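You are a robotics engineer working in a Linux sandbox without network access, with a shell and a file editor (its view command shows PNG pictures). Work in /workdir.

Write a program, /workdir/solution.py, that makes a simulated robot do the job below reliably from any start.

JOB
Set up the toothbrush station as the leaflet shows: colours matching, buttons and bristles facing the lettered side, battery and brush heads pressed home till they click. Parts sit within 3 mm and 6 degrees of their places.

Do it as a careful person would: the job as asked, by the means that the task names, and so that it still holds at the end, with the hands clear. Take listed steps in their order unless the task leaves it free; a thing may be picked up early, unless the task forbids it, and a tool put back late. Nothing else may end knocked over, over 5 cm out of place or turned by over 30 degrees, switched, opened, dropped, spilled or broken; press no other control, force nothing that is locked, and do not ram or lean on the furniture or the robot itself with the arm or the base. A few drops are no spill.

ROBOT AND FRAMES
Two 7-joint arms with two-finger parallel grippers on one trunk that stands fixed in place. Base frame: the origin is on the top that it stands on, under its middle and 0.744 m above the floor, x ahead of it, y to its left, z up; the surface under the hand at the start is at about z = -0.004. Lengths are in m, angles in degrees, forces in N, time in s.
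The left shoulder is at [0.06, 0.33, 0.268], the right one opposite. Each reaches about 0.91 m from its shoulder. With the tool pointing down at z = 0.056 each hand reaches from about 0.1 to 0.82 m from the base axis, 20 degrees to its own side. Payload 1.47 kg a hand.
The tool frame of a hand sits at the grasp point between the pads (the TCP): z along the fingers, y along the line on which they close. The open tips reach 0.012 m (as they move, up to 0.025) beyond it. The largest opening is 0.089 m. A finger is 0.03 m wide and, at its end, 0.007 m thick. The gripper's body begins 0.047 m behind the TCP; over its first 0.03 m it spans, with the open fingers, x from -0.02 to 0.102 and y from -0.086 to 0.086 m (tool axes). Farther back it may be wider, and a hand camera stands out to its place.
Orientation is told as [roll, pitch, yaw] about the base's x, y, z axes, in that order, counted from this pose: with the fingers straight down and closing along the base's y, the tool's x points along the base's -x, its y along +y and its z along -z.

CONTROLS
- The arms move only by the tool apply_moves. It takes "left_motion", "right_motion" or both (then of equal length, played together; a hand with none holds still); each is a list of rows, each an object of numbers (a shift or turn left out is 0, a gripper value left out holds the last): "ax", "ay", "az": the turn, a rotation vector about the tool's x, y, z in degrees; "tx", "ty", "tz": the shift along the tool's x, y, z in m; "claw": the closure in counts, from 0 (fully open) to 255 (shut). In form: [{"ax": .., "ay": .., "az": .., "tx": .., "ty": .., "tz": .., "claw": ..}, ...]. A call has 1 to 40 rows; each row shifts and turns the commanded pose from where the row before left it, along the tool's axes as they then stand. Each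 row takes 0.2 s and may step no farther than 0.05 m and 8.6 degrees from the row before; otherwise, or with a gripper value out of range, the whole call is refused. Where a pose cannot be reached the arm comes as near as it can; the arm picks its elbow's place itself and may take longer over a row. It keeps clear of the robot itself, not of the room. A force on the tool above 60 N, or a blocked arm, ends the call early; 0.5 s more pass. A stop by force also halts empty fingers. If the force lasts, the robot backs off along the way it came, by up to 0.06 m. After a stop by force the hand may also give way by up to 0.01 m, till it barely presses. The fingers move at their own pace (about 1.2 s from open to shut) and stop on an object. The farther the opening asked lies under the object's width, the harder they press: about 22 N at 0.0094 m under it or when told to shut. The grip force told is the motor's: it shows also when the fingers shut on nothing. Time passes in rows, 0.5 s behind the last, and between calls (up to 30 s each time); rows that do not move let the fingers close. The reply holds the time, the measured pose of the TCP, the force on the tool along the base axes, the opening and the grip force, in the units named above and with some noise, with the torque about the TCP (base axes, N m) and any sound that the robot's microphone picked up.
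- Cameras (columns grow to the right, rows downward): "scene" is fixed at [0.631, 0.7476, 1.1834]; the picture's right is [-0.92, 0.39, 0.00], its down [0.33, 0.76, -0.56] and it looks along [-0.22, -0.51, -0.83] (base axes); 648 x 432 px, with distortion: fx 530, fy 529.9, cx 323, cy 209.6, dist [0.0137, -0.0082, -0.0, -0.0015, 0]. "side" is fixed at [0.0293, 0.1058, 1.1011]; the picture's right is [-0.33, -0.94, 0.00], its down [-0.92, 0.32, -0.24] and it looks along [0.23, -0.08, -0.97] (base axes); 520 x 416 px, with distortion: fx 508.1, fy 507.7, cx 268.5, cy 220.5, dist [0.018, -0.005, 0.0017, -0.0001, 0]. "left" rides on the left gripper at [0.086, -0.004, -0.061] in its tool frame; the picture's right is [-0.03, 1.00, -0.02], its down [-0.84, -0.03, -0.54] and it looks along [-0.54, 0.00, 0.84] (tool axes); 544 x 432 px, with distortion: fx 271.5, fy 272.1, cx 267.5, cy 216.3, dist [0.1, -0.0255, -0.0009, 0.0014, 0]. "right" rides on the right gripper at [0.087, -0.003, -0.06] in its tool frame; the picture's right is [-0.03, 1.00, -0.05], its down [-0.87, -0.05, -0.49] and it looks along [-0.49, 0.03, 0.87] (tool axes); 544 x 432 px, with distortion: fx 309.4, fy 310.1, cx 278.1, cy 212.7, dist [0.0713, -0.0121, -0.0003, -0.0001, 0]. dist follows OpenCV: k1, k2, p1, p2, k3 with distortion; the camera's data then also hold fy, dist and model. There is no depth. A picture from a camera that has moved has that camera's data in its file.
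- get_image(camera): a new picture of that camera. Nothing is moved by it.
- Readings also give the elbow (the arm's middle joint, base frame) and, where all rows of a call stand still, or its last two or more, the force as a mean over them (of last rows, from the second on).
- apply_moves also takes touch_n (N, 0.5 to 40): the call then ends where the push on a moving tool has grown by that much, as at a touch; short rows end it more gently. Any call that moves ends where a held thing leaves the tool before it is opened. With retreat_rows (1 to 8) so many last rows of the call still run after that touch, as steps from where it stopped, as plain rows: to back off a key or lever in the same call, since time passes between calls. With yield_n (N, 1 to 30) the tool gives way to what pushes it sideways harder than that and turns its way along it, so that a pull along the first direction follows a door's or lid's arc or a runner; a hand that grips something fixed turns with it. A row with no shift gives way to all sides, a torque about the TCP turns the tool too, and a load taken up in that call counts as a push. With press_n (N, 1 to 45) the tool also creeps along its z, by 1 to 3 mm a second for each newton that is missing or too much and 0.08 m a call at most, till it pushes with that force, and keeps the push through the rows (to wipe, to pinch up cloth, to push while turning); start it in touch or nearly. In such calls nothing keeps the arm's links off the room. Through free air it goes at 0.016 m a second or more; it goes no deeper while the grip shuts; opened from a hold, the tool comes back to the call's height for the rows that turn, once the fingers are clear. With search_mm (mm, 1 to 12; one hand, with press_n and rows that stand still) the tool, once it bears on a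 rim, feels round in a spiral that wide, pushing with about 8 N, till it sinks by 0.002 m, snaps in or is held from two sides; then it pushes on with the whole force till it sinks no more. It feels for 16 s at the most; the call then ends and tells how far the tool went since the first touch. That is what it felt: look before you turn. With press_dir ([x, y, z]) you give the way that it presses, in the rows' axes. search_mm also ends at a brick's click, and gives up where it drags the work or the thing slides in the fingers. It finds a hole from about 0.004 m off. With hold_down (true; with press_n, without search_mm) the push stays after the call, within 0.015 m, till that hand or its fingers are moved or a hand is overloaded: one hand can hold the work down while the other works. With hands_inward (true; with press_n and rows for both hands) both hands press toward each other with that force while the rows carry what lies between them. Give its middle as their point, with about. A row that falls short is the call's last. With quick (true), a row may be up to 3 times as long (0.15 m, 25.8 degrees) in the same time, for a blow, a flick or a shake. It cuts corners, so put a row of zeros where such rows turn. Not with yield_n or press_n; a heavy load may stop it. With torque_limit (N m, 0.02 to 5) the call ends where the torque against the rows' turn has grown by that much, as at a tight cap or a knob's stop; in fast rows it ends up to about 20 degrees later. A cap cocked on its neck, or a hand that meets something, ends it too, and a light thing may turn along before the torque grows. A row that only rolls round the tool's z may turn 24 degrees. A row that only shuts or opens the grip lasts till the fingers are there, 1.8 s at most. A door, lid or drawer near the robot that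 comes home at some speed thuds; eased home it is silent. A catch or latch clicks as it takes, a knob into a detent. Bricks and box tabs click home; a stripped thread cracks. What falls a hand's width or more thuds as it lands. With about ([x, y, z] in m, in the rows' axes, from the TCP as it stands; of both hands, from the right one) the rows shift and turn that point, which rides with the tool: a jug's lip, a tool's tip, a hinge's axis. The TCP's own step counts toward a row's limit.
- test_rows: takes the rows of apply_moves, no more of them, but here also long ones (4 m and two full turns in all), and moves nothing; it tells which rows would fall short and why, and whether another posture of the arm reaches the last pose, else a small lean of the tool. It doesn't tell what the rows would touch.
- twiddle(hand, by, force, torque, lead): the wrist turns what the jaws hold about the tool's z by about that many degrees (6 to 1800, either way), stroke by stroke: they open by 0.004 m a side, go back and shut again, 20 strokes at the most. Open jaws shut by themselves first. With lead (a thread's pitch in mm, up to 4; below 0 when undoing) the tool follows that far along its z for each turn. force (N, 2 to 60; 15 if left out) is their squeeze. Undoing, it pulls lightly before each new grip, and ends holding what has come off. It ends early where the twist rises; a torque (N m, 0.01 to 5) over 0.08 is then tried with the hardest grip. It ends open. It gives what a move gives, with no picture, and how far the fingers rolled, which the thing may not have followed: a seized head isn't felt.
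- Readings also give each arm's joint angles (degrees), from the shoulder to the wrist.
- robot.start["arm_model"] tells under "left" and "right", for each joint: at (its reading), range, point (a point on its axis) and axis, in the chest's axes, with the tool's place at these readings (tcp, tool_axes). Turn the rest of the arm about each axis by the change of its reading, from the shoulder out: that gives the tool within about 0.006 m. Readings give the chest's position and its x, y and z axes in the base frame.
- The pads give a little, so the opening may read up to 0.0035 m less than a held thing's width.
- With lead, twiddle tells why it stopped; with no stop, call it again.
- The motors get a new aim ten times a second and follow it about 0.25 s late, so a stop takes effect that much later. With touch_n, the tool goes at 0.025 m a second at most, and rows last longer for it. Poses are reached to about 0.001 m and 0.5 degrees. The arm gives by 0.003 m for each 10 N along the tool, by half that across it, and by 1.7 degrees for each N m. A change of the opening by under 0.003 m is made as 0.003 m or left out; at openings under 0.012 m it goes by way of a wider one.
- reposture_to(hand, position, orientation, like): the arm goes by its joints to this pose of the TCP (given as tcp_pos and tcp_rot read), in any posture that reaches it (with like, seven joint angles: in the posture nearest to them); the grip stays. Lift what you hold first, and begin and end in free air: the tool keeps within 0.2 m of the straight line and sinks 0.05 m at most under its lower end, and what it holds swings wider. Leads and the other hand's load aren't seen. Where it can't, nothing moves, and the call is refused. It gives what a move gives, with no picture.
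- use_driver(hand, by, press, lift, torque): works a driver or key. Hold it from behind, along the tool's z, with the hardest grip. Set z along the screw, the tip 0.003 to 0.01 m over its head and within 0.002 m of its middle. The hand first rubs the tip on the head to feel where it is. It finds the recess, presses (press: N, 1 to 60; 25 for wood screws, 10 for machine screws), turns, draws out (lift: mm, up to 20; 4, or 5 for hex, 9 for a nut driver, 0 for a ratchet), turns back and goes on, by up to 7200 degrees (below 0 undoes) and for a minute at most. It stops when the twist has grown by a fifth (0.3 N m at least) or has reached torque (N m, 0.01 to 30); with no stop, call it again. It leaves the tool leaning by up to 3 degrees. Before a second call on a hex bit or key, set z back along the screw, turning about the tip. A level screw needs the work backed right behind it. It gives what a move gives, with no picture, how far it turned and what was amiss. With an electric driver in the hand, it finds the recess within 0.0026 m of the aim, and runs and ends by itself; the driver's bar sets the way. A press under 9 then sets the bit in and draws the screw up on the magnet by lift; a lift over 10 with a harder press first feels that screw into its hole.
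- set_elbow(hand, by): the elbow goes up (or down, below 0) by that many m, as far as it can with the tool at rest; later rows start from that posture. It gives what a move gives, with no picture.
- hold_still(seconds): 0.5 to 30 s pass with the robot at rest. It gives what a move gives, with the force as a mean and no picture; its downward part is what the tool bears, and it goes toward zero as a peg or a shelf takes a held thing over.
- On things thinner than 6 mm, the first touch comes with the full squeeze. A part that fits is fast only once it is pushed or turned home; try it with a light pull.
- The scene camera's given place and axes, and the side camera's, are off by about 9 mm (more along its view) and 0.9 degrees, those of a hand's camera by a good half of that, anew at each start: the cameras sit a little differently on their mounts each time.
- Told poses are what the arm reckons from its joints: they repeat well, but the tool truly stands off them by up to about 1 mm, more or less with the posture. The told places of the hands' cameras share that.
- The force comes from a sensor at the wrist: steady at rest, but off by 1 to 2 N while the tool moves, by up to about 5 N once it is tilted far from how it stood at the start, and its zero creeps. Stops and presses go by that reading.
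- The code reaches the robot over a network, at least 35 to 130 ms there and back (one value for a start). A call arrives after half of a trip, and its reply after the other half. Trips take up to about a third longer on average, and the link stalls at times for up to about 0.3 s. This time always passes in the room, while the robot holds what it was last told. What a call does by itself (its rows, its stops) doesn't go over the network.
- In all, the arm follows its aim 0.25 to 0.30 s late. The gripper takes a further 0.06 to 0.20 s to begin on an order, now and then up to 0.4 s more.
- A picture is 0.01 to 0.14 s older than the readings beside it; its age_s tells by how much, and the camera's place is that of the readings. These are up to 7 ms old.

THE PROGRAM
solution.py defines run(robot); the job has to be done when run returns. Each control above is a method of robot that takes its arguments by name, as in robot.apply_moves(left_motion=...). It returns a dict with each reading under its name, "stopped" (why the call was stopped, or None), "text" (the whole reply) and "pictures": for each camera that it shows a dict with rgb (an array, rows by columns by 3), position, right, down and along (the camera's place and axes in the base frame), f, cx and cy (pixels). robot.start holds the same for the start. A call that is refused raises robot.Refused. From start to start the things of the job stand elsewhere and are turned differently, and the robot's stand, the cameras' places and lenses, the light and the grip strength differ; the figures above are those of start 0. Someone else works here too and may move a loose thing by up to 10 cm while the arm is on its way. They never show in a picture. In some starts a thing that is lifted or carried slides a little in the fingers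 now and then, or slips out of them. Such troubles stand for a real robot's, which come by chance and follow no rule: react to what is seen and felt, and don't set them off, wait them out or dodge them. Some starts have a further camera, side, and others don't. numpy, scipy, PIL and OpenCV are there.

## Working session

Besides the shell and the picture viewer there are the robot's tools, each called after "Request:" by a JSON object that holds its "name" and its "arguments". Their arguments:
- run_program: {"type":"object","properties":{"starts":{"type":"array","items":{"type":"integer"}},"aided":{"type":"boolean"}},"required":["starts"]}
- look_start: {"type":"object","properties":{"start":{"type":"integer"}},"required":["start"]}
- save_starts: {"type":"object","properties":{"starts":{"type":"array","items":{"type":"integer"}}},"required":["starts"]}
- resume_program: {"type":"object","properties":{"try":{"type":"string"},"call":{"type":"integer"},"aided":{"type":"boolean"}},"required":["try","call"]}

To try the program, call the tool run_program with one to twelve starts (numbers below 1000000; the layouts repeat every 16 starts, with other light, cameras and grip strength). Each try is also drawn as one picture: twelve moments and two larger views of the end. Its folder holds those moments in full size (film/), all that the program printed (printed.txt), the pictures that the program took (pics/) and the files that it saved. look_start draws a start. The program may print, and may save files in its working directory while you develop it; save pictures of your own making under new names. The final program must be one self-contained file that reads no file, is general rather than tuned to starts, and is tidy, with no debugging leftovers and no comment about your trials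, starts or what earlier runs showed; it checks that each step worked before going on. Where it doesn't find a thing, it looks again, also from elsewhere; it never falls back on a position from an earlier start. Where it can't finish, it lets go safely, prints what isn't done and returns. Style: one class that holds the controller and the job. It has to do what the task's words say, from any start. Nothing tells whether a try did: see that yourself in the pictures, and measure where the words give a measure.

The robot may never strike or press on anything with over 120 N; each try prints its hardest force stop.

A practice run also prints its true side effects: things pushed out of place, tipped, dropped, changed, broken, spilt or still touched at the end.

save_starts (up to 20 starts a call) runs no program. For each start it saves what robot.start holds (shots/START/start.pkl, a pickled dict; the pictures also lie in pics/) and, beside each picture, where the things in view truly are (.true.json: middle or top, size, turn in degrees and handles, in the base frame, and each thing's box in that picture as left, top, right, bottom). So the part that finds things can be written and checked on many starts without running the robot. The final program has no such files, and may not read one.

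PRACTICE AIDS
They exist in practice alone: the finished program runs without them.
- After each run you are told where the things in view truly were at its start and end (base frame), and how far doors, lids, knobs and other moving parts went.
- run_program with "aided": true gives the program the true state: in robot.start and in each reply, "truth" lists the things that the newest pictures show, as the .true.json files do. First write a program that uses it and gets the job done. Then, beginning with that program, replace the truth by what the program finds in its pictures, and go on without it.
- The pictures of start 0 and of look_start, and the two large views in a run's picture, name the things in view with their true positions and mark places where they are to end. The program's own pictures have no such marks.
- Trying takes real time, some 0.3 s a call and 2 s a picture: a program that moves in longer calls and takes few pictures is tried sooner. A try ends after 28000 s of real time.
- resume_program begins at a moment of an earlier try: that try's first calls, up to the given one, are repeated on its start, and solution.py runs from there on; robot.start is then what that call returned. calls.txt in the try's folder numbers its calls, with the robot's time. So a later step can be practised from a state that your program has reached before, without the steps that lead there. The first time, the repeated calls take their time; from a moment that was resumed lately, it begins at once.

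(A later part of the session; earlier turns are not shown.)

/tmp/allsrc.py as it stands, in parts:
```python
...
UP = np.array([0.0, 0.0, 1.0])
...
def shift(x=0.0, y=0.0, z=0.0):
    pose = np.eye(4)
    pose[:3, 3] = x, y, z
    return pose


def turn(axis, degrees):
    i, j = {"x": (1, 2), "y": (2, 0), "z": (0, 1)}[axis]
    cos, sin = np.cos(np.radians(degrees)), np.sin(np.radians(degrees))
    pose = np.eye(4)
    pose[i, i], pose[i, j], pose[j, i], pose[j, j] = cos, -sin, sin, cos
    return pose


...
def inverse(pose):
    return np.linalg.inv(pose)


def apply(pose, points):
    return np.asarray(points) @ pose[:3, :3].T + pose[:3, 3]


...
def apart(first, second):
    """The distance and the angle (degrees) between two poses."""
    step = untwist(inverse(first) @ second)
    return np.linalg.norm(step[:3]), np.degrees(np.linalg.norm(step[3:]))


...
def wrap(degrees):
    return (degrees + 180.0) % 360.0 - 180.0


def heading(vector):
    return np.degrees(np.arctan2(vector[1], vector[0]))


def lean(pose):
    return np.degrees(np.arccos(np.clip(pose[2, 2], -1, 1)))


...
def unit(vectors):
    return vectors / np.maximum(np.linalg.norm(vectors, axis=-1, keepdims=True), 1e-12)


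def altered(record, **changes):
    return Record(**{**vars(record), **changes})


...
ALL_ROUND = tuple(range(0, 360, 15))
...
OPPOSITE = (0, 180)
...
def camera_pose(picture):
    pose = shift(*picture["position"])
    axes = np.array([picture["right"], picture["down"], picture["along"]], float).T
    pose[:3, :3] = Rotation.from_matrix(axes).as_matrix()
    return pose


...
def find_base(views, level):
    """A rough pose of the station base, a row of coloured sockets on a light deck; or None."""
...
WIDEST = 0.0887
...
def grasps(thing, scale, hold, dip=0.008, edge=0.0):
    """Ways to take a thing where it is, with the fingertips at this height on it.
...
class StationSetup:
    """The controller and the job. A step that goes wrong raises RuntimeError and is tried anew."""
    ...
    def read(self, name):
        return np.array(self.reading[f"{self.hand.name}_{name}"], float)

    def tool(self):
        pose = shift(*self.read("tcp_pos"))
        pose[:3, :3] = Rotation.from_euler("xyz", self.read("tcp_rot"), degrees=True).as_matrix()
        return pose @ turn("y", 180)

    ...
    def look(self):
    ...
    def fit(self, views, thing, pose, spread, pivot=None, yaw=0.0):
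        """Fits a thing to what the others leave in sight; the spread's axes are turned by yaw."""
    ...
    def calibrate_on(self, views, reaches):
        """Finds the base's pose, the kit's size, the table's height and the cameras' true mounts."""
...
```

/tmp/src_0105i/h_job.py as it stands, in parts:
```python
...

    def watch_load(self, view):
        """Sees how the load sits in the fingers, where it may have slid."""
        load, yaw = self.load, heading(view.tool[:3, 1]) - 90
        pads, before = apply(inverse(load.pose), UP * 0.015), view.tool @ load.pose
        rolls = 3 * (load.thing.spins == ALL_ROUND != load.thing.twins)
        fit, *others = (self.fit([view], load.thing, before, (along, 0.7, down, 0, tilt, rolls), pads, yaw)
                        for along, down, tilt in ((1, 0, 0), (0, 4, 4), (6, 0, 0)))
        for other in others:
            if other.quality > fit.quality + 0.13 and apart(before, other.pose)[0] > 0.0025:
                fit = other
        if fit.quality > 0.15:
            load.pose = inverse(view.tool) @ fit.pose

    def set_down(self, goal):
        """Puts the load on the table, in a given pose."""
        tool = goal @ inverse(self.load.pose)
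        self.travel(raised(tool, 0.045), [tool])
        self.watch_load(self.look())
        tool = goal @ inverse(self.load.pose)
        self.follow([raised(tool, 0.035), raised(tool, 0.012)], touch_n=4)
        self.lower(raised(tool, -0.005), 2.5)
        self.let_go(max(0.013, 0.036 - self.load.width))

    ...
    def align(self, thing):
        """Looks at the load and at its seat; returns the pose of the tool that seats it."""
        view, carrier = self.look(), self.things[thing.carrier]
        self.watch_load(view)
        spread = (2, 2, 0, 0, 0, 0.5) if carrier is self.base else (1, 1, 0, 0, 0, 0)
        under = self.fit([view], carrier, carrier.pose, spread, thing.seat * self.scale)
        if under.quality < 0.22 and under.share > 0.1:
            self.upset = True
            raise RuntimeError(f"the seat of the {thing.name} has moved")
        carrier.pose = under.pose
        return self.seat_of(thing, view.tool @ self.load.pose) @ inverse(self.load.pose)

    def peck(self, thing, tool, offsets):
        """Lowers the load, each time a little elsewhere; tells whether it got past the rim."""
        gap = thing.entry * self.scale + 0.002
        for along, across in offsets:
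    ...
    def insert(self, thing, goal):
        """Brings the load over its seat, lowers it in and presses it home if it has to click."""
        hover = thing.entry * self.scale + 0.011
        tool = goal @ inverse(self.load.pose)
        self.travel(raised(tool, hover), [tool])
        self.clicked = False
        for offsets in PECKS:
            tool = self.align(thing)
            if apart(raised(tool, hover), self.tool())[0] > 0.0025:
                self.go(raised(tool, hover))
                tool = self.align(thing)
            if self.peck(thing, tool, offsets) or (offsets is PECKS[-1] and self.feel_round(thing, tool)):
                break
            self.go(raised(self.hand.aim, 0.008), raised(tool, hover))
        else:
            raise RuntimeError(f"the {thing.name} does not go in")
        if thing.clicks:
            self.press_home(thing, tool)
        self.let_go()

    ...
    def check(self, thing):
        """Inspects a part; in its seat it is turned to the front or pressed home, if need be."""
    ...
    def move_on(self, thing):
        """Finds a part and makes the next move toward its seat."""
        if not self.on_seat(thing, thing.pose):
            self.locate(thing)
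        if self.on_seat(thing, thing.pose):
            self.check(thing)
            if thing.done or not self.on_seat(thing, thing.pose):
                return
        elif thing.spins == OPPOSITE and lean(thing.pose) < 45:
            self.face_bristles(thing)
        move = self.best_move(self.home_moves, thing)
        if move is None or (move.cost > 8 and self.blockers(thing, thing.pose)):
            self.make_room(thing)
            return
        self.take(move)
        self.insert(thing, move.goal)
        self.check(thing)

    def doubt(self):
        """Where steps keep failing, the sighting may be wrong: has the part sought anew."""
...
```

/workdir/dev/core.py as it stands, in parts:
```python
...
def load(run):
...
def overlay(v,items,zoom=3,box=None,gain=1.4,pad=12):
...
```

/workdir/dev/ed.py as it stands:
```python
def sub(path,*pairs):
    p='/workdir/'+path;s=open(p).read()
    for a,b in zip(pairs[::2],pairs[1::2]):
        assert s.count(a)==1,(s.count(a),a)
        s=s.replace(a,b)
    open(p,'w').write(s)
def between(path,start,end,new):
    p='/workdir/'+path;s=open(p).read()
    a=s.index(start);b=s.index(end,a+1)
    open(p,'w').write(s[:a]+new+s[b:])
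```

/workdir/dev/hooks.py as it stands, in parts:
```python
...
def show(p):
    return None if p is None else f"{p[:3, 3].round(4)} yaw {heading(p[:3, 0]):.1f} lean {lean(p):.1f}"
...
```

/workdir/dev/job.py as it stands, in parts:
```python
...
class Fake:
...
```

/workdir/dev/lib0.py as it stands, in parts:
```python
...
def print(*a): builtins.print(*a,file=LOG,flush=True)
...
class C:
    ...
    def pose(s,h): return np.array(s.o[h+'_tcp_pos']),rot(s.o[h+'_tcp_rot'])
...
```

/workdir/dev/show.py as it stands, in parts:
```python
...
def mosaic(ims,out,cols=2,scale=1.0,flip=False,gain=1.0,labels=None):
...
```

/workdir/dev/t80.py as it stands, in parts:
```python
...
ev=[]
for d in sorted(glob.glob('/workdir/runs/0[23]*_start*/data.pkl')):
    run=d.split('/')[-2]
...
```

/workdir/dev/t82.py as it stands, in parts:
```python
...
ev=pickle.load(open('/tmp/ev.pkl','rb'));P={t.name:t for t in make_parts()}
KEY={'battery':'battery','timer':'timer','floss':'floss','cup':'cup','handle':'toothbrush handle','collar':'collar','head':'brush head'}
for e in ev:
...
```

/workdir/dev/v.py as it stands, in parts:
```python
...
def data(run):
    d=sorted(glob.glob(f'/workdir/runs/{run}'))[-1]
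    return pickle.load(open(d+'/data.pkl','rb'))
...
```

```bash
cd /workdir && cat > dev/t83.py <<'E'
from job import *
import json,os
run='/workdir/runs/037_start110'
calls=[l.split() for l in open(run+'/calls.txt') if 'get_image' in l]
pics=sorted(glob.glob(run+'/pics/*.png'),key=lambda p:int(p.split('/')[-1].split('_')[0]));pics=dict(zip([int(c[0]) for c in calls],pics[len(pics)-len(calls):]))
R=Fake(0);R.start=pickle.load(open('/workdir/shots/110/start.pkl','rb'));J=StationSetup(R)
def view(c,w=WIDEST):
    f=pics[c];h=f.split('_')[-1][:-4];p=json.load(open(f[:-3]+'json'));p['rgb']=cv2.imread(f)[...,::-1].copy();J.hand=J.hands[h]
    R.get_image=lambda camera:dict(pictures={h:p});T=camera_pose(p)@inverse(J.hand.mount);J.tool=lambda:T;J.opening=lambda:w
    return J.look()
cs=list(pics)
if not os.path.exists('/tmp/c110.pkl'):
    vs=[view(c) for c in cs[:14]];J.base.pose=find_base(vs[:8],0);J.calibrate_on(vs,(16,12,6,3));J.calibrate_on(vs[8:]+[view(c) for c in cs[14:20]],(5,3,2,2))
    pickle.dump((J.base.pose,J.scale,J.level,J.hands),open('/tmp/c110.pkl','wb'))
J.base.pose,J.scale,J.level,J.hands=pickle.load(open('/tmp/c110.pkl','rb'))
if __name__=='__main__':
    t=J.things["pink handle's head"];v=view(1188,.028)
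    t.pose=shift(.32,-.33,J.level+.01*J.scale)@turn('z',-104);f=J.fit([v],t,t.pose,(1.5,1.5,0,0,0,3));print(f.quality,core.show(f.pose));t.pose=f.pose
    g=[g for g in grasps(t,J.scale,t.holds[0],0.008,0) if g.pitch==15];g=min(g,key=lambda g:apart(g.tool,v.tool)[1]);lp=inverse(g.tool)@t.pose
    ims=[];lab=[]
    for c in (1197,1199):
        v=view(c,.0105);J.load=Record(thing=t,pose=lp);yaw=heading(v.tool[:3,1])-90;before=v.tool@lp;ray=unit(before[:3,3]-v.pose[:3,3])
        for al,dn,ti in ((1,0,0),(0,4,4),(6,0,0)):
            f=J.fit([v],t,before,(al,.7,dn,0,ti,0),apply(inverse(lp),UP*.015),yaw);m=(f.pose-before)[:3,3]*1000
            print(c,round(f.quality,2),m.round(1),round(lean(f.pose),1),'across',np.linalg.norm(np.cross(m,ray)).round(1),'along',(m@ray).round(1))
            ims.append(overlay(v,[(t.solids,f.pose,J.scale)],zoom=-450,pad=25));lab.append(f'{f.quality:.2f}')
    mosaic(ims,'/workdir/viz/v.png',cols=6,labels=lab)
E
python dev/t83.py
```

```text
calibration [ 0.2027 -0.1222 -0.0056] 2.4 0.9547 0.74 [array([ 1.1,  2.1,  6.8,  0.6, -0.2, -0. ]), array([-2.5, -3.5,  1.7,  0.1, -0. ,  0.2])]
calibration [ 0.2029 -0.1221 -0.0074] 2.3 0.9529 0.7 [array([ 0.3,  0.1,  8.5,  0.5, -0.1,  0.1]), array([-2.6, -5.1,  3.6, -0. , -0. ,  0.3])]
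0.6706040224766693 [ 0.3217 -0.3305  0.0021] yaw -105.4 lean 0.0
1197 0.3 [-0.7  0.  -0. ] 29.9 across 0.7 along -0.1
1197 0.28 [-0.6  0.6 -0.5] 29.2 across 0.9 along -0.2
1197 0.3 [-0.6  0.1 -0. ] 29.9 across 0.6 along -0.1
1199 0.27 [-0.5  0.3 -0. ] 24.2 across 0.5 along -0.2
1199 0.3 [-0.4  0.6  0.2] 23.6 across 0.5 along -0.6
1199 0.28 [-0.4  0.4 -0. ] 24.2 across 0.5 along -0.3
```

View /workdir/viz/v.png

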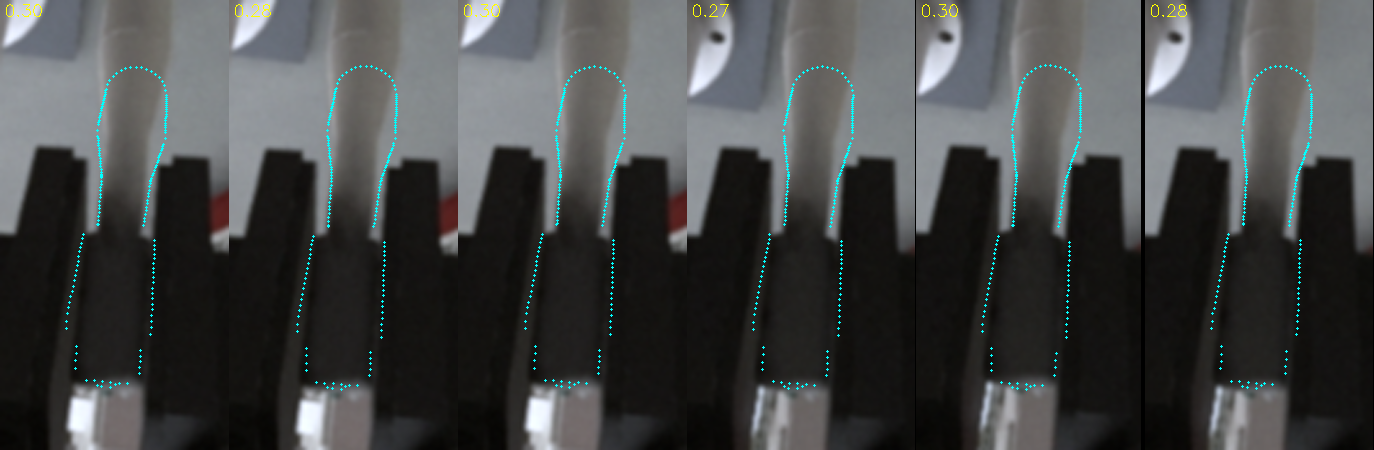

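```bash
cd /workdir && sed -i 's/ if g.pitch==15\]/]/' dev/t83.py && python dev/t83.py
```

```text
0.6706040224766693 [ 0.3217 -0.3305  0.0021] yaw -105.4 lean 0.0
1197 0.42 [0.2 0.  0. ] 0.2 across 0.2 along 0.0
1197 0.65 [ 0.1 -6.5 -6.6] 5.7 across 0.5 along 9.2
1197 0.42 [0.2 0.  0. ] 0.2 across 0.2 along 0.0
1199 0.62 [-1.  -0.1 -0. ] 5.8 across 1.0 along 0.0
1199 0.52 [-0.9  4.  -5.4] 9.4 across 6.5 along 1.8
1199 0.47 [-1.3  4.6 -0. ] 5.8 across 3.8 along -2.9
```

View /workdir/viz/v.png

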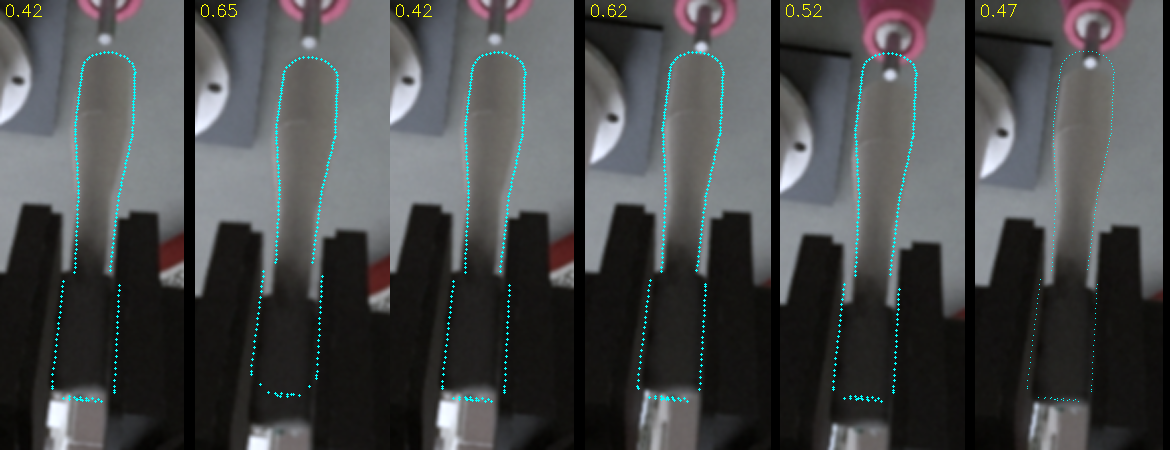

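```bash
cd /workdir && cat dev/ed.py; grep -h "GAP battery" runs/0{2[5-9],3[0-6]}_*/log.txt | awk '{print $NF}' | sort -n | tr '\n' ' '; echo; grep -h "CHECK.*head" runs/03[456]_*/log.txt | awk '{print $NF}' | sort -n | tr '\n' ' '; echo; grep -n "PECKS\|^FIRM\|^GIVE\|^DOUBT" src/*.py | head; grep -h "PRESS False" runs/0{2[5-9],3[0-6]}_*/log.txt | head -20
```

```text
def sub(path,*pairs):
    p='/workdir/'+path;s=open(p).read()
    for a,b in zip(pairs[::2],pairs[1::2]):
        assert s.count(a)==1,(s.count(a),a)
        s=s.replace(a,b)
    open(p,'w').write(s)
def between(path,start,end,new):
    p='/workdir/'+path;s=open(p).read()
    a=s.index(start);b=s.index(end,a+1)
    open(p,'w').write(s[:a]+new+s[b:])
-2.8 2.6 6.5 7.4 7.4 7.7 7.7 8.1 8.3 8.4 8.4 8.9 9.1 9.2 9.2 9.3 9.3 9.4 9.5 9.6 9.6 9.6 9.6 9.7 9.8 9.9 9.9 9.9 10.0 10.0 10.2 10.2 10.2 10.3 11.0 11.5 11.7 11.9 11.9 12.0 12.1 12.1 12.2 12.3 12.8 12.9 13.0 13.8 14.0 14.2 14.6 14.7 
-3.4 -2.7 -2.6 -2.3 -2.0 -1.9 -1.9 -1.8 -1.7 -1.6 -1.6 -1.5 -1.5 -1.4 -1.3 -1.1 -1.0 -1.0 -0.9 -0.8 -0.8 -0.8 -0.7 -0.6 -0.5 -0.5 -0.4 -0.3 -0.2 -0.2 -0.1 -0.1 -0.1 0.1 0.2 0.3 0.3 0.4 0.5 0.6 0.6 0.6 0.6 0.7 0.7 0.7 0.8 0.8 0.9 0.9 1.0 1.0 1.0 1.1 1.2 1.3 1.5 1.5 1.6 1.6 1.8 1.9 2.0 2.1 2.3 2.6 3.0 3.1 3.2 3.7 4.0 4.8 
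src/d_search.py:3:DOUBT = 0.3  # a sighting is sure when it scores so much more than it must
src/e_arm.py:5:GIVE = 0.0003  # how far the arm yields to a newton, at least
src/e_arm.py:6:FIRM = 48  # the hardest press, in newtons
src/e_arm.py:8:PECKS = (((0, 0), (-1.3, 0), (1.3, 0), (0, -1.2), (0, 1.2)),
src/h_job.py:343:        for offsets in PECKS:
src/h_job.py:348:            if self.peck(thing, tool, offsets) or (offsets is PECKS[-1] and self.feel_round(thing, tool)):
[232 434] PRESS False [-6. -4. 50.] [-0.2  0.3  1.2]
[243 432] PRESS False [-1. -0. 30.] [ 0.6 -0.7 -7.9]
[214 374] PRESS False [-2. -8. 50.] [ 1.  -0.1 -4.5]
[256 411] PRESS False [ 0. -2. 26.] [ 0.4 -0.4 -6.4]
[220 364] PRESS False [-5. -2. 20.] [-1.5 -0.3 -5.3]
[254 398] PRESS False [-8. -4. 49.] [0.1 0.1 5.9]
[290 441] PRESS False [-8. -3. 52.] [0.3 0.8 5.8]
[344 506] PRESS False [-5. -3. 49.] [-0.5 -0.1  5.7]
[379 548] PRESS False [-8. -4. 50.] [ 0.1 -0.   6.1]
[422 600] PRESS False [ 0.  0. -0.] [-0.2  0.3 -6.3]
[456 635] PRESS False [-4. -4. 50.] [0.3 0.6 4.4]
[491 670] PRESS False [-6. -3. 51.] [0.1 0.2 5.9]
[545 735] PRESS False [-7. -5. 51.] [0.4 0.4 6. ]
[579 776] PRESS False [-9. -5. 48.] [0.6 0.4 6.5]
[229 395] PRESS False [ 0. -1. 22.] [ 0.4  0.9 -7.1]
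[258 434] PRESS False [-2. -0. 26.] [-0.6  0.1 -8.1]
[307 552] PRESS False [ 2. -2. 22.] [ 0.9 -0.8 -7.3]
```

```bash
cd /workdir && cat > dev/t84.py <<'E'
from job import *
import re
rows=[]
for d in sorted(glob.glob('/workdir/runs/03[456]_start*'))+sorted(glob.glob('/workdir/runs/025_start*')):
    D=pickle.load(open(d+'/data.pkl','rb'));L=open(d+'/log.txt').read()
    for m in re.finditer(r"\[(\d+) \d+\] CHECK (\w+) handle's head ([\d.]+) .* (-?[\d.]+)\n",L):
        call=int(m[1]);vs=[v for v in D['views'] if v['call']<=call][-2:];T=sum([v['truth'] or [] for v in vs],[])
        try:
            b=[x for x in T if 'base' in x['name']][-1];h=[x for x in T if x['name']==m[2]+' toothbrush handle'][-1]
            e=min([x for x in T if x['name']=='brush head'],key=lambda x:np.hypot(*np.subtract(x['centre'],h['centre'])[:2]))
        except Exception: continue
        plan=re.findall(r"PLAN .*head cost .* pitch (\S+) spin (\S+)",L[:m.start()])[-1]
        rows.append((float(m[4]),wrap(e['yaw']-b['yaw']),wrap(h['yaw']-b['yaw']),d[-12:],plan))
a=np.array([r[:3] for r in rows],float);print(len(a),'std',a.std(0),'diff',(a[:,0]-a[:,1]).std(),np.corrcoef(a.T)[0,1])
for r in rows:
    if max(abs(r[0]),abs(r[1]))>=3: print(r)
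E
python dev/t84.py
```

```text
96 std [1.9376 1.0456 1.3578] diff 2.0771564681206747 0.13151817950645942
(3.0, 0.0, -1.0, '/034_start84', ('0', '0'))
(4.0, 0.0, 1.0, '/034_start87', ('0', '0'))
(-1.5, 3.0, 1.0, '/035_start89', ('-15', '-180'))
(1.5, 3.0, 1.0, '/035_start89', ('-15', '-180'))
(4.8, -1.0, -2.0, '/035_start91', ('0', '0'))
(3.2, 0.0, -1.0, '036_start100', ('0', '0'))
(-3.4, 0.0, 1.0, '036_start101', ('0', '-180'))
(3.7, 2.0, 2.0, '036_start102', ('0', '0'))
(3.1, 2.0, 2.0, '/036_start96', ('0', '0'))
(-3.4, 0.0, 1.0, '/025_start56', ('0', '0'))
(-4.0, -1.0, 1.0, '/025_start57', ('-15', '-180'))
(-3.3, 0.0, 0.0, '/025_start59', ('0', '-180'))
(4.5, -1.0, -3.0, '/025_start59', ('0', '0'))
(-4.0, 0.0, 1.0, '/025_start60', ('0', '0'))
(4.7, 1.0, 1.0, '/025_start62', ('-15', '-180'))
(-3.5, 0.0, 0.0, '/025_start62', ('0', '0'))
(-3.4, 1.0, 3.0, '/025_start63', ('0', '0'))
```

```bash
cd /workdir && python - <<'E'
import sys; sys.path.insert(0,'dev')
from ed import *
between('src/h_job.py','    def watch_load','    def set_down','''    def watch_load(self, view):
        """Sees how the load sits in the fingers; a slide counts only if it shows at the lower end."""
        load, yaw = self.load, heading(view.tool[:3, 1]) - 90
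        pads, before = apply(inverse(load.pose), UP * 0.015), view.tool @ load.pose
        rolls = 3 * (load.thing.spins == ALL_ROUND != load.thing.twins)
        fit, *others = (self.fit([view], load.thing, before, (along, 0.7, down, 0, tilt, rolls), pads, yaw)
                        for along, down, tilt in ((1, 0, 0), (0, 4, 4), (6, 0, 0)))
        cloud = self.cloud(altered(load.thing, pose=before))
        foot = cloud[cloud[:, 2] < cloud[:, 2].min() + 0.002].mean(0)
        for other in others:
            slide = apply(other.pose @ inverse(before), foot) - foot
            shows = np.linalg.norm(np.cross(slide, unit(foot - view.pose[:3, 3]))) > 0.0024
            if shows and slide[2] < 0.002 and other.quality > max(fit.quality + 0.13, 0.3):
                fit = other
        if fit.quality > 0.15:
            load.pose = inverse(view.tool) @ fit.pose

''')
sub('src/h_job.py','''        else:
            raise RuntimeError(f"the {thing.name} does not go in")
        if thing.clicks:
''','''        else:
            self.upset = True
            raise RuntimeError(f"the {thing.name} does not go in")
        if thing.spins == OPPOSITE and not self.clicked and self.tool()[2, 3] < tool[2, 3] + 0.001:
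            self.upset = True
            raise RuntimeError(f"the {thing.name} went down beside its pin")
        if thing.clicks:
''','''        self.insert(thing, move.goal)
        self.check(thing)
''','''        self.insert(thing, move.goal)
        self.check(thing)
        self.upset |= not thing.done
''')
E
python dev/build.py
```

```text
2221 lines
```

Request:
{"name": "run_program", "arguments": {"starts": [106,107,109,110,64,65,66,67], "aided": true}}

```text
start 106: the program ran to its end; ended at 2109 s after 1331 calls; force stops 0; side effects: none; picture: runs/039_start106/film.png
truly, at the start (base frame, m): station base middle [0.329, 0.063, 0.02], turned -90.0 degrees; blue toothbrush handle middle [0.452, 0.402, 0.078], turned -126.0 degrees; blue brush collar middle [0.228, 0.288, 0.001], turned 71.0 degrees; pink toothbrush handle middle [0.275, 0.257, 0.078], turned -75.0 degrees; pink brush collar middle [0.125, 0.461, 0.001], turned -6.0 degrees; green toothbrush handle middle [0.359, 0.339, 0.078], turned -119.0 degrees; green brush collar middle [0.469, 0.084, 0.001], turned -63.0 degrees; floss box middle [0.151, -0.092, 0.02], turned 143.0 degrees; sand timer middle [0.477, -0.254, 0.037], turned 34.0 degrees; rinse cup middle [0.537, -0.268, 0.035], turned 108.0 degrees; brush head middle [0.358, -0.174, 0.048], turned -81.0 degrees; brush head middle [0.344, -0.207, 0.048], turned -105.0 degrees; brush head middle [0.352, -0.251, 0.048], turned -76.0 degrees; battery pack middle [0.152, 0.004, 0.008], turned -33.0 degrees; lid middle [0.665, -0.318, 0.264], turned -46.0 degrees; laundry detergent middle [0.665, -0.318, 0.139], turned -46.0 degrees
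truly, at the end (base frame, m): station base middle [0.329, 0.063, 0.02], turned -90.0 degrees; blue toothbrush handle middle [0.304, 0.172, 0.1], turned -89.0 degrees; blue brush collar middle [0.304, 0.172, 0.158], turned 57.0 degrees; pink toothbrush handle middle [0.304, 0.112, 0.1], turned -91.0 degrees; pink brush collar middle [0.305, 0.113, 0.158], turned -97.0 degrees; green toothbrush handle middle [0.304, 0.052, 0.1], turned -90.0 degrees; green brush collar middle [0.304, 0.052, 0.158], turned -94.0 degrees; floss box middle [0.373, 0.017, 0.042], turned 90.0 degrees; sand timer middle [0.371, -0.053, 0.059], turned 65.0 degrees; rinse cup middle [0.307, -0.026, 0.057], turned 94.0 degrees; brush head middle [0.302, 0.052, 0.203], turned -89.0 degrees; brush head middle [0.302, 0.172, 0.203], turned -90.0 degrees; brush head middle [0.302, 0.112, 0.203], turned -91.0 degrees; battery pack middle [0.372, 0.142, 0.036], turned 90.0 degrees; parts bin middle [0.388, -0.491, 0.059], turned -80.0 degrees; parts bin middle [0.396, 0.578, 0.059], turned -100.0 degrees
Setback: the battery slipped out of the fingers
Setback: the battery slid in the fingers
Setback: the battery slipped out of the fingers
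Setback: the battery slipped out of the fingers
Setback: the green handle slid in the fingers

start 107: the program ran to its end; ended at 1280 s after 897 calls; force stops 0; side effects: none; picture: runs/039_start107/film.png
truly, at the start (base frame, m): station base middle [0.319, -0.094, 0.021], turned -162.0 degrees; blue toothbrush handle middle [0.447, 0.147, 0.076], turned -92.0 degrees; blue brush collar middle [0.276, 0.104, 0.003], turned 77.0 degrees; pink toothbrush handle middle [0.443, 0.197, 0.076], turned -95.0 degrees; pink brush collar middle [0.161, 0.037, 0.003], turned 92.0 degrees; green toothbrush handle middle [0.393, 0.196, 0.076], turned -56.0 degrees; green brush collar middle [0.311, 0.236, 0.003], turned 14.0 degrees; floss box middle [0.2, -0.277, 0.021], turned -82.0 degrees; sand timer middle [0.107, -0.258, 0.037], turned 71.0 degrees; rinse cup middle [0.425, -0.451, 0.035], turned -68.0 degrees; brush head middle [0.344, -0.319, 0.048], turned -107.0 degrees; brush head middle [0.324, -0.341, 0.048], turned -95.0 degrees; brush head middle [0.347, -0.417, 0.048], turned -100.0 degrees; battery pack middle [0.261, -0.48, 0.01], turned 64.0 degrees; parts bin middle [0.391, -0.644, 0.057], turned -90.0 degrees; leaflet middle [0.588, -0.116, 0.134], turned -90.0 degrees
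truly, at the end (base frame, m): station base middle [0.319, -0.094, 0.021], turned -162.0 degrees; blue toothbrush handle middle [0.412, -0.04, 0.097], turned -161.0 degrees; blue brush collar middle [0.412, -0.039, 0.152], turned 82.0 degrees; pink toothbrush handle middle [0.357, -0.058, 0.097], turned -161.0 degrees; pink brush collar middle [0.357, -0.058, 0.152], turned 110.0 degrees; green toothbrush handle middle [0.303, -0.074, 0.097], turned -163.0 degrees; green brush collar middle [0.303, -0.074, 0.152], turned -29.0 degrees; floss box middle [0.291, -0.147, 0.042], turned -163.0 degrees; sand timer middle [0.228, -0.164, 0.058], turned 74.0 degrees; rinse cup middle [0.232, -0.1, 0.056], turned 10.0 degrees; brush head middle [0.356, -0.056, 0.194], turned -161.0 degrees; brush head middle [0.411, -0.038, 0.194], turned -164.0 degrees; brush head middle [0.302, -0.072, 0.194], turned -161.0 degrees; battery pack middle [0.404, -0.111, 0.036], turned 18.0 degrees; parts bin middle [0.334, 0.465, 0.057], turned -93.0 degrees; parts bin middle [0.391, -0.644, 0.057], turned -90.0 degrees
Setback: the arm does not reach its goal

start 109: the program ran to its end; ended at 1403 s after 903 calls; force stops 0; side effects: none; picture: runs/039_start109/film.png
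truly, at the start (base frame, m): station base middle [0.194, -0.02, 0.013], turned -84.0 degrees; blue toothbrush handle middle [0.35, 0.297, 0.067], turned -55.0 degrees; blue brush collar middle [0.352, 0.193, -0.005], turned -65.0 degrees; pink toothbrush handle middle [0.363, 0.416, 0.067], turned -66.0 degrees; pink brush collar middle [0.262, 0.489, -0.005], turned 136.0 degrees; green toothbrush handle middle [0.362, 0.114, 0.067], turned -62.0 degrees; green brush collar middle [0.477, 0.049, -0.005], turned -178.0 degrees; floss box middle [0.237, -0.313, 0.013], turned -169.0 degrees; sand timer middle [0.209, -0.273, 0.028], turned -29.0 degrees; rinse cup middle [0.095, -0.217, 0.026], turned 101.0 degrees; brush head middle [0.376, -0.198, 0.039], turned -102.0 degrees; brush head middle [0.381, -0.254, 0.039], turned -68.0 degrees; brush head middle [0.394, -0.3, 0.039], turned -95.0 degrees; battery pack middle [0.468, -0.235, 0.001], turned -130.0 degrees; leaflet middle [0.633, 0.07, 0.129], turned -86.0 degrees; lid middle [0.684, -0.256, 0.258], turned -100.0 degrees
truly, at the end (base frame, m): station base middle [0.194, -0.019, 0.013], turned -84.0 degrees; blue toothbrush handle middle [0.161, 0.08, 0.088], turned -87.0 degrees; blue brush collar middle [0.161, 0.08, 0.142], turned -104.0 degrees; pink toothbrush handle middle [0.167, 0.024, 0.088], turned -82.0 degrees; pink brush collar middle [0.167, 0.025, 0.142], turned 81.0 degrees; green toothbrush handle middle [0.171, -0.031, 0.088], turned -84.0 degrees; green brush collar middle [0.171, -0.031, 0.142], turned 143.0 degrees; floss box middle [0.24, -0.057, 0.033], turned 96.0 degrees; sand timer middle [0.245, -0.122, 0.049], turned -22.0 degrees; rinse cup middle [0.182, -0.105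, 0.047], turned 122.0 degrees; brush head middle [0.164, 0.024, 0.184], turned -84.0 degrees; brush head middle [0.17, -0.031, 0.184], turned -84.0 degrees; brush head middle [0.159, 0.08, 0.184], turned -89.0 degrees; battery pack middle [0.227, 0.059, 0.028], turned -84.0 degrees; parts bin middle [0.352, 0.614, 0.058], turned -84.0 degrees; parts bin middle [0.429, -0.459, 0.058], turned -101.0 degrees
Setback: the hand was stopped on its way

start 110: the program ran to its end; ended at 4393 s after 3355 calls; force stops 1, the hardest at 60 N; side effects: none; picture: runs/039_start110/film.png
truly, at the start (base frame, m): station base middle [0.202, -0.122, 0.016], turned 2.0 degrees; blue toothbrush handle middle [0.189, 0.09, 0.071], turned -97.0 degrees; blue brush collar middle [0.303, 0.364, -0.002], turned 110.0 degrees; pink toothbrush handle middle [0.296, 0.17, 0.071], turned -52.0 degrees; pink brush collar middle [0.417, 0.315, -0.002], turned -7.0 degrees; green toothbrush handle middle [0.424, 0.231, 0.071], turned -99.0 degrees; green brush collar middle [0.431, 0.12, -0.002], turned 91.0 degrees; floss box middle [0.188, -0.423, 0.016], turned 43.0 degrees; sand timer middle [0.486, -0.159, 0.032], turned 149.0 degrees; rinse cup middle [0.4, 0.023, 0.03], turned -107.0 degrees; brush head middle [0.334, -0.305, 0.043], turned -100.0 degrees; brush head middle [0.32, -0.33, 0.043], turned -104.0 degrees; brush head middle [0.316, -0.431, 0.043], turned -102.0 degrees; battery pack middle [0.374, -0.287, 0.004], turned -82.0 degrees; lid middle [0.633, -0.428, 0.26], turned -131.0 degrees; leaflet middle [0.648, -0.083, 0.137], turned -88.0 degrees
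truly, at the end (base frame, m): station base middle [0.204, -0.119, 0.016], turned 3.0 degrees; blue toothbrush handle middle [0.101, -0.149, 0.092], turned 2.0 degrees; blue brush collar middle [0.101, -0.149, 0.147], turned -158.0 degrees; pink toothbrush handle middle [0.159, -0.145, 0.092], turned 4.0 degrees; pink brush collar middle [0.159, -0.145, 0.147], turned -33.0 degrees; green toothbrush handle middle [0.216, -0.142, 0.092], turned 4.0 degrees; green brush collar middle [0.431, 0.12, -0.002], turned 91.0 degrees; floss box middle [0.245, -0.075, 0.037], turned -177.0 degrees; sand timer middle [0.312, -0.074, 0.053], turned 167.0 degrees; rinse cup middle [0.291, -0.135, 0.051], turned -119.0 degrees; brush head middle [0.334, -0.305, 0.043], turned -100.0 degrees; brush head middle [0.32, -0.33, 0.043], turned -104.0 degrees; brush head middle [0.316, -0.431, 0.043], turned -102.0 degrees; battery pack middle [0.126, -0.081, 0.031], turned -177.0 degrees; parts bin middle [0.347, -0.58, 0.052], turned -122.0 degrees; parts bin middle [0.377, 0.485, 0.052], turned -90.0 degrees
Setback: the floss is no longer where it was
Setback: the floss does not go in
Setback: the floss slipped out of the fingers
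Setback: the floss slipped out of the fingers
Setback: the green collar is no longer where it was
Setback: the green collar is no longer where it was
Setback: the green collar is no longer where it was
Setback: the green collar is no longer where it was
Setback: the green collar is not in sight
Setback: the green collar is not in sight
Setback: the green collar is not in sight
Setback: the green collar is not in sight
Setback: the green collar is not in sight
Setback: the green collar is not in sight
Setback: the green collar is not in sight
Setback: the green collar is not in sight
Setback: the green collar is not in sight
Setback: the green collar is not in sight
Setback: the green collar is not in sight
Setback: the green collar is not in sight
Setback: the green collar is not in sight
Setback: the green collar is not in sight
Setback: the green collar is not in sight
Setback: the green collar is not in sight
Setback: the green collar is not in sight
Setback: the green collar is not in sight
Setback: the green collar is not in sight
Setback: the green collar is not in sight
Setback: the green collar is not in sight
Setback: the green collar is not in sight
Setback: the green collar is not in sight
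Setback: the green collar is not in sight
Not done: green collar, blue handle's head, pink handle's head, green handle's head (the green collar is not in sight)

start 64: the program ran to its end; ended at 1191 s after 875 calls; force stops 0; side effects: none; picture: runs/039_start64/film.png
truly, at the start (base frame, m): station base middle [0.304, 0.105, 0.018], turned 156.0 degrees; blue toothbrush handle middle [0.428, 0.335, 0.073], turned -89.0 degrees; blue brush collar middle [0.356, 0.303, 0.0], turned -144.0 degrees; pink toothbrush handle middle [0.3, 0.343, 0.073], turned -93.0 degrees; pink brush collar middle [0.397, 0.239, 0.0], turned -41.0 degrees; green toothbrush handle middle [0.364, 0.388, 0.073], turned -118.0 degrees; green brush collar middle [0.491, 0.422, 0.0], turned 120.0 degrees; floss box middle [0.554, -0.267, 0.018], turned 42.0 degrees; sand timer middle [0.5, 0.016, 0.034], turned -173.0 degrees; rinse cup middle [0.108, -0.197, 0.032], turned -134.0 degrees; brush head middle [0.357, -0.095, 0.044], turned -109.0 degrees; brush head middle [0.361, -0.162, 0.044], turned -73.0 degrees; brush head middle [0.346, -0.21, 0.044], turned -86.0 degrees; battery pack middle [0.351, -0.316, 0.007], turned 148.0 degrees; lid middle [0.73, -0.21, 0.263], turned -102.0 degrees; leaflet middle [0.663, 0.107, 0.127], turned -92.0 degrees
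truly, at the end (base frame, m): station base middle [0.304, 0.106, 0.018], turned 156.0 degrees; blue toothbrush handle middle [0.408, 0.086, 0.093], turned 156.0 degrees; blue brush collar middle [0.408, 0.086, 0.148], turned -166.0 degrees; pink toothbrush handle middle [0.357, 0.109, 0.093], turned 157.0 degrees; pink brush collar middle [0.357, 0.109, 0.148], turned -63.0 degrees; green toothbrush handle middle [0.304, 0.131, 0.093], turned 155.0 degrees; green brush collar middle [0.305, 0.131, 0.148], turned 63.0 degrees; floss box middle [0.248, 0.086, 0.039], turned 156.0 degrees; sand timer middle [0.19, 0.113, 0.055], turned -136.0 degrees; rinse cup middle [0.235, 0.159, 0.052], turned -173.0 degrees; brush head middle [0.408, 0.087, 0.19], turned 156.0 degrees; brush head middle [0.357, 0.111, 0.19], turned 156.0 degrees; brush head middle [0.305, 0.133, 0.19], turned 155.0 degrees; battery pack middle [0.356, 0.038, 0.033], turned -24.0 degrees; parts bin middle [0.411, -0.451, 0.064], turned -90.0 degrees; parts bin middle [0.402, 0.637, 0.064], turned -67.0 degrees

start 65: the program ran to its end; ended at 1379 s after 980 calls; force stops 0; side effects: none; picture: runs/039_start65/film.png
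truly, at the start (base frame, m): station base middle [0.22, 0.002, 0.019], turned -130.0 degrees; blue toothbrush handle middle [0.264, 0.232, 0.074], turned -93.0 degrees; blue brush collar middle [0.36, 0.269, 0.001], turned -157.0 degrees; pink toothbrush handle middle [0.391, 0.248, 0.074], turned -61.0 degrees; pink brush collar middle [0.287, 0.19, 0.001], turned 153.0 degrees; green toothbrush handle middle [0.427, 0.399, 0.074], turned -85.0 degrees; green brush collar middle [0.312, 0.286, 0.001], turned 109.0 degrees; floss box middle [0.397, -0.183, 0.019], turned -71.0 degrees; sand timer middle [0.444, -0.17, 0.035], turned -118.0 degrees; rinse cup middle [0.155, -0.212, 0.033], turned 168.0 degrees; brush head middle [0.332, -0.211, 0.045], turned -79.0 degrees; brush head middle [0.343, -0.271, 0.045], turned -72.0 degrees; brush head middle [0.358, -0.299, 0.045], turned -76.0 degrees; battery pack middle [0.454, -0.365, 0.008], turned -140.0 degrees; lid middle [0.666, -0.27, 0.264], turned -71.0 degrees; laundry detergent middle [0.666, -0.27, 0.139], turned -71.0 degrees
truly, at the end (base frame, m): station base middle [0.221, 0.001, 0.019], turned -130.0 degrees; blue toothbrush handle middle [0.269, 0.096, 0.094], turned -128.0 degrees; blue brush collar middle [0.269, 0.096, 0.148], turned 164.0 degrees; pink toothbrush handle middle [0.232, 0.052, 0.094], turned -129.0 degrees; pink brush collar middle [0.233, 0.052, 0.148], turned 126.0 degrees; green toothbrush handle middle [0.196, 0.009, 0.094], turned -130.0 degrees; green brush collar middle [0.197, 0.009, 0.148], turned 52.0 degrees; floss box middle [0.226, -0.057, 0.039], turned -130.0 degrees; sand timer middle [0.182, -0.107, 0.055], turned -52.0 degrees; rinse cup middle [0.151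, -0.05, 0.053], turned -171.0 degrees; brush head middle [0.195, 0.01, 0.191], turned -130.0 degrees; brush head middle [0.231, 0.054, 0.191], turned -130.0 degrees; brush head middle [0.267, 0.097, 0.191], turned -130.0 degrees; battery pack middle [0.3, 0.033, 0.034], turned 50.0 degrees; parts bin middle [0.348, 0.552, 0.062], turned -68.0 degrees; parts bin middle [0.418, -0.522, 0.062], turned -87.0 degrees
Setback: the pink collar is no longer where it was

start 66: the program ran to its end; ended at 1373 s after 963 calls; force stops 0; side effects: none; picture: runs/039_start66/film.png
truly, at the start (base frame, m): station base middle [0.281, 0.068, 0.015], turned -52.0 degrees; blue toothbrush handle middle [0.338, 0.384, 0.069], turned -83.0 degrees; blue brush collar middle [0.449, 0.45, -0.003], turned -43.0 degrees; pink toothbrush handle middle [0.292, 0.293, 0.069], turned -83.0 degrees; pink brush collar middle [0.409, 0.375, -0.003], turned 112.0 degrees; green toothbrush handle middle [0.455, 0.268, 0.069], turned -82.0 degrees; green brush collar middle [0.356, 0.329, -0.003], turned 61.0 degrees; floss box middle [0.209, -0.287, 0.015], turned -173.0 degrees; sand timer middle [0.412, -0.129, 0.031], turned -60.0 degrees; rinse cup middle [0.169, -0.167, 0.029], turned 49.0 degrees; brush head middle [0.362, -0.157, 0.041], turned -92.0 degrees; brush head middle [0.357, -0.185, 0.041], turned -103.0 degrees; brush head middle [0.357, -0.226, 0.041], turned -80.0 degrees; battery pack middle [0.482, -0.317, 0.004], turned -41.0 degrees; leaflet middle [0.636, 0.073, 0.122], turned -92.0 degrees; lid middle [0.727, -0.29, 0.26], turned -105.0 degrees
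truly, at the end (base frame, m): station base middle [0.281, 0.068, 0.015], turned -52.0 degrees; blue toothbrush handle middle [0.2, 0.136, 0.089], turned -54.0 degrees; blue brush collar middle [0.201, 0.135, 0.143], turned -112.0 degrees; pink toothbrush handle middle [0.235, 0.091, 0.089], turned -51.0 degrees; pink brush collar middle [0.235, 0.091, 0.143], turned 39.0 degrees; green toothbrush handle middle [0.269, 0.047, 0.089], turned -52.0 degrees; green brush collar middle [0.269, 0.047, 0.143], turned 8.0 degrees; floss box middle [0.339, 0.061, 0.035], turned 128.0 degrees; sand timer middle [0.377, 0.008, 0.051], turned -38.0 degrees; rinse cup middle [0.316, -0.01, 0.049], turned 41.0 degrees; brush head middle [0.199, 0.134, 0.184], turned -53.0 degrees; brush head middle [0.233, 0.089, 0.185], turned -52.0 degrees; brush head middle [0.267, 0.046, 0.185], turned -53.0 degrees; battery pack middle [0.268, 0.152, 0.03], turned -53.0 degrees; parts bin middle [0.389, 0.587, 0.06], turned -84.0 degrees; parts bin middle [0.425, -0.436, 0.06], turned -117.0 degrees
Setback: the green collar is no longer where it was

start 67: the program ran to its end; ended at 1520 s after 1078 calls; force stops 0; side effects: none; picture: runs/039_start67/film.png
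truly, at the start (base frame, m): station base middle [0.329, 0.119, 0.018], turned -171.0 degrees; blue toothbrush handle middle [0.22, 0.324, 0.074], turned -36.0 degrees; blue brush collar middle [0.078, 0.188, 0.0], turned -51.0 degrees; pink toothbrush handle middle [0.356, 0.281, 0.074], turned -36.0 degrees; pink brush collar middle [0.09, 0.238, 0.0], turned -9.0 degrees; green toothbrush handle middle [0.267, 0.388, 0.074], turned -120.0 degrees; green brush collar middle [0.298, 0.256, 0.0], turned 178.0 degrees; floss box middle [0.438, -0.094, 0.018], turned -14.0 degrees; sand timer middle [0.111, 0.08, 0.035], turned -34.0 degrees; rinse cup middle [0.515, -0.148, 0.032], turned -153.0 degrees; brush head middle [0.336, -0.121, 0.045], turned -87.0 degrees; brush head middle [0.33, -0.158, 0.045], turned -91.0 degrees; brush head middle [0.336, -0.191, 0.045], turned -87.0 degrees; battery pack middle [0.231, -0.325, 0.007], turned 167.0 degrees; lid middle [0.685, -0.184, 0.263], turned -52.0 degrees; leaflet middle [0.625, 0.138, 0.132], turned -81.0 degrees
truly, at the end (base frame, m): station base middle [0.329, 0.119, 0.018], turned -171.0 degrees; blue toothbrush handle middle [0.429, 0.16, 0.095], turned -170.0 degrees; blue brush collar middle [0.429, 0.16, 0.15], turned -12.0 degrees; pink toothbrush handle middle [0.372, 0.151, 0.095], turned -167.0 degrees; pink brush collar middle [0.372, 0.151, 0.15], turned 43.0 degrees; green toothbrush handle middle [0.315, 0.141, 0.095], turned -172.0 degrees; green brush collar middle [0.316, 0.141, 0.15], turned 158.0 degrees; floss box middle [0.294, 0.071, 0.039], turned -171.0 degrees; sand timer middle [0.227, 0.063, 0.056], turned -39.0 degrees; rinse cup middle [0.24, 0.126, 0.053], turned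 -114.0 degrees; brush head middle [0.429, 0.162, 0.193], turned -171.0 degrees; brush head middle [0.315, 0.143, 0.193], turned -171.0 degrees; brush head middle [0.372, 0.153, 0.193], turned -170.0 degrees; battery pack middle [0.411, 0.091, 0.034], turned -171.0 degrees; parts bin middle [0.295, 0.658, 0.055], turned -87.0 degrees; parts bin middle [0.414, -0.422, 0.055], turned -87.0 degrees
Setback: the floss slipped out of the fingers
```

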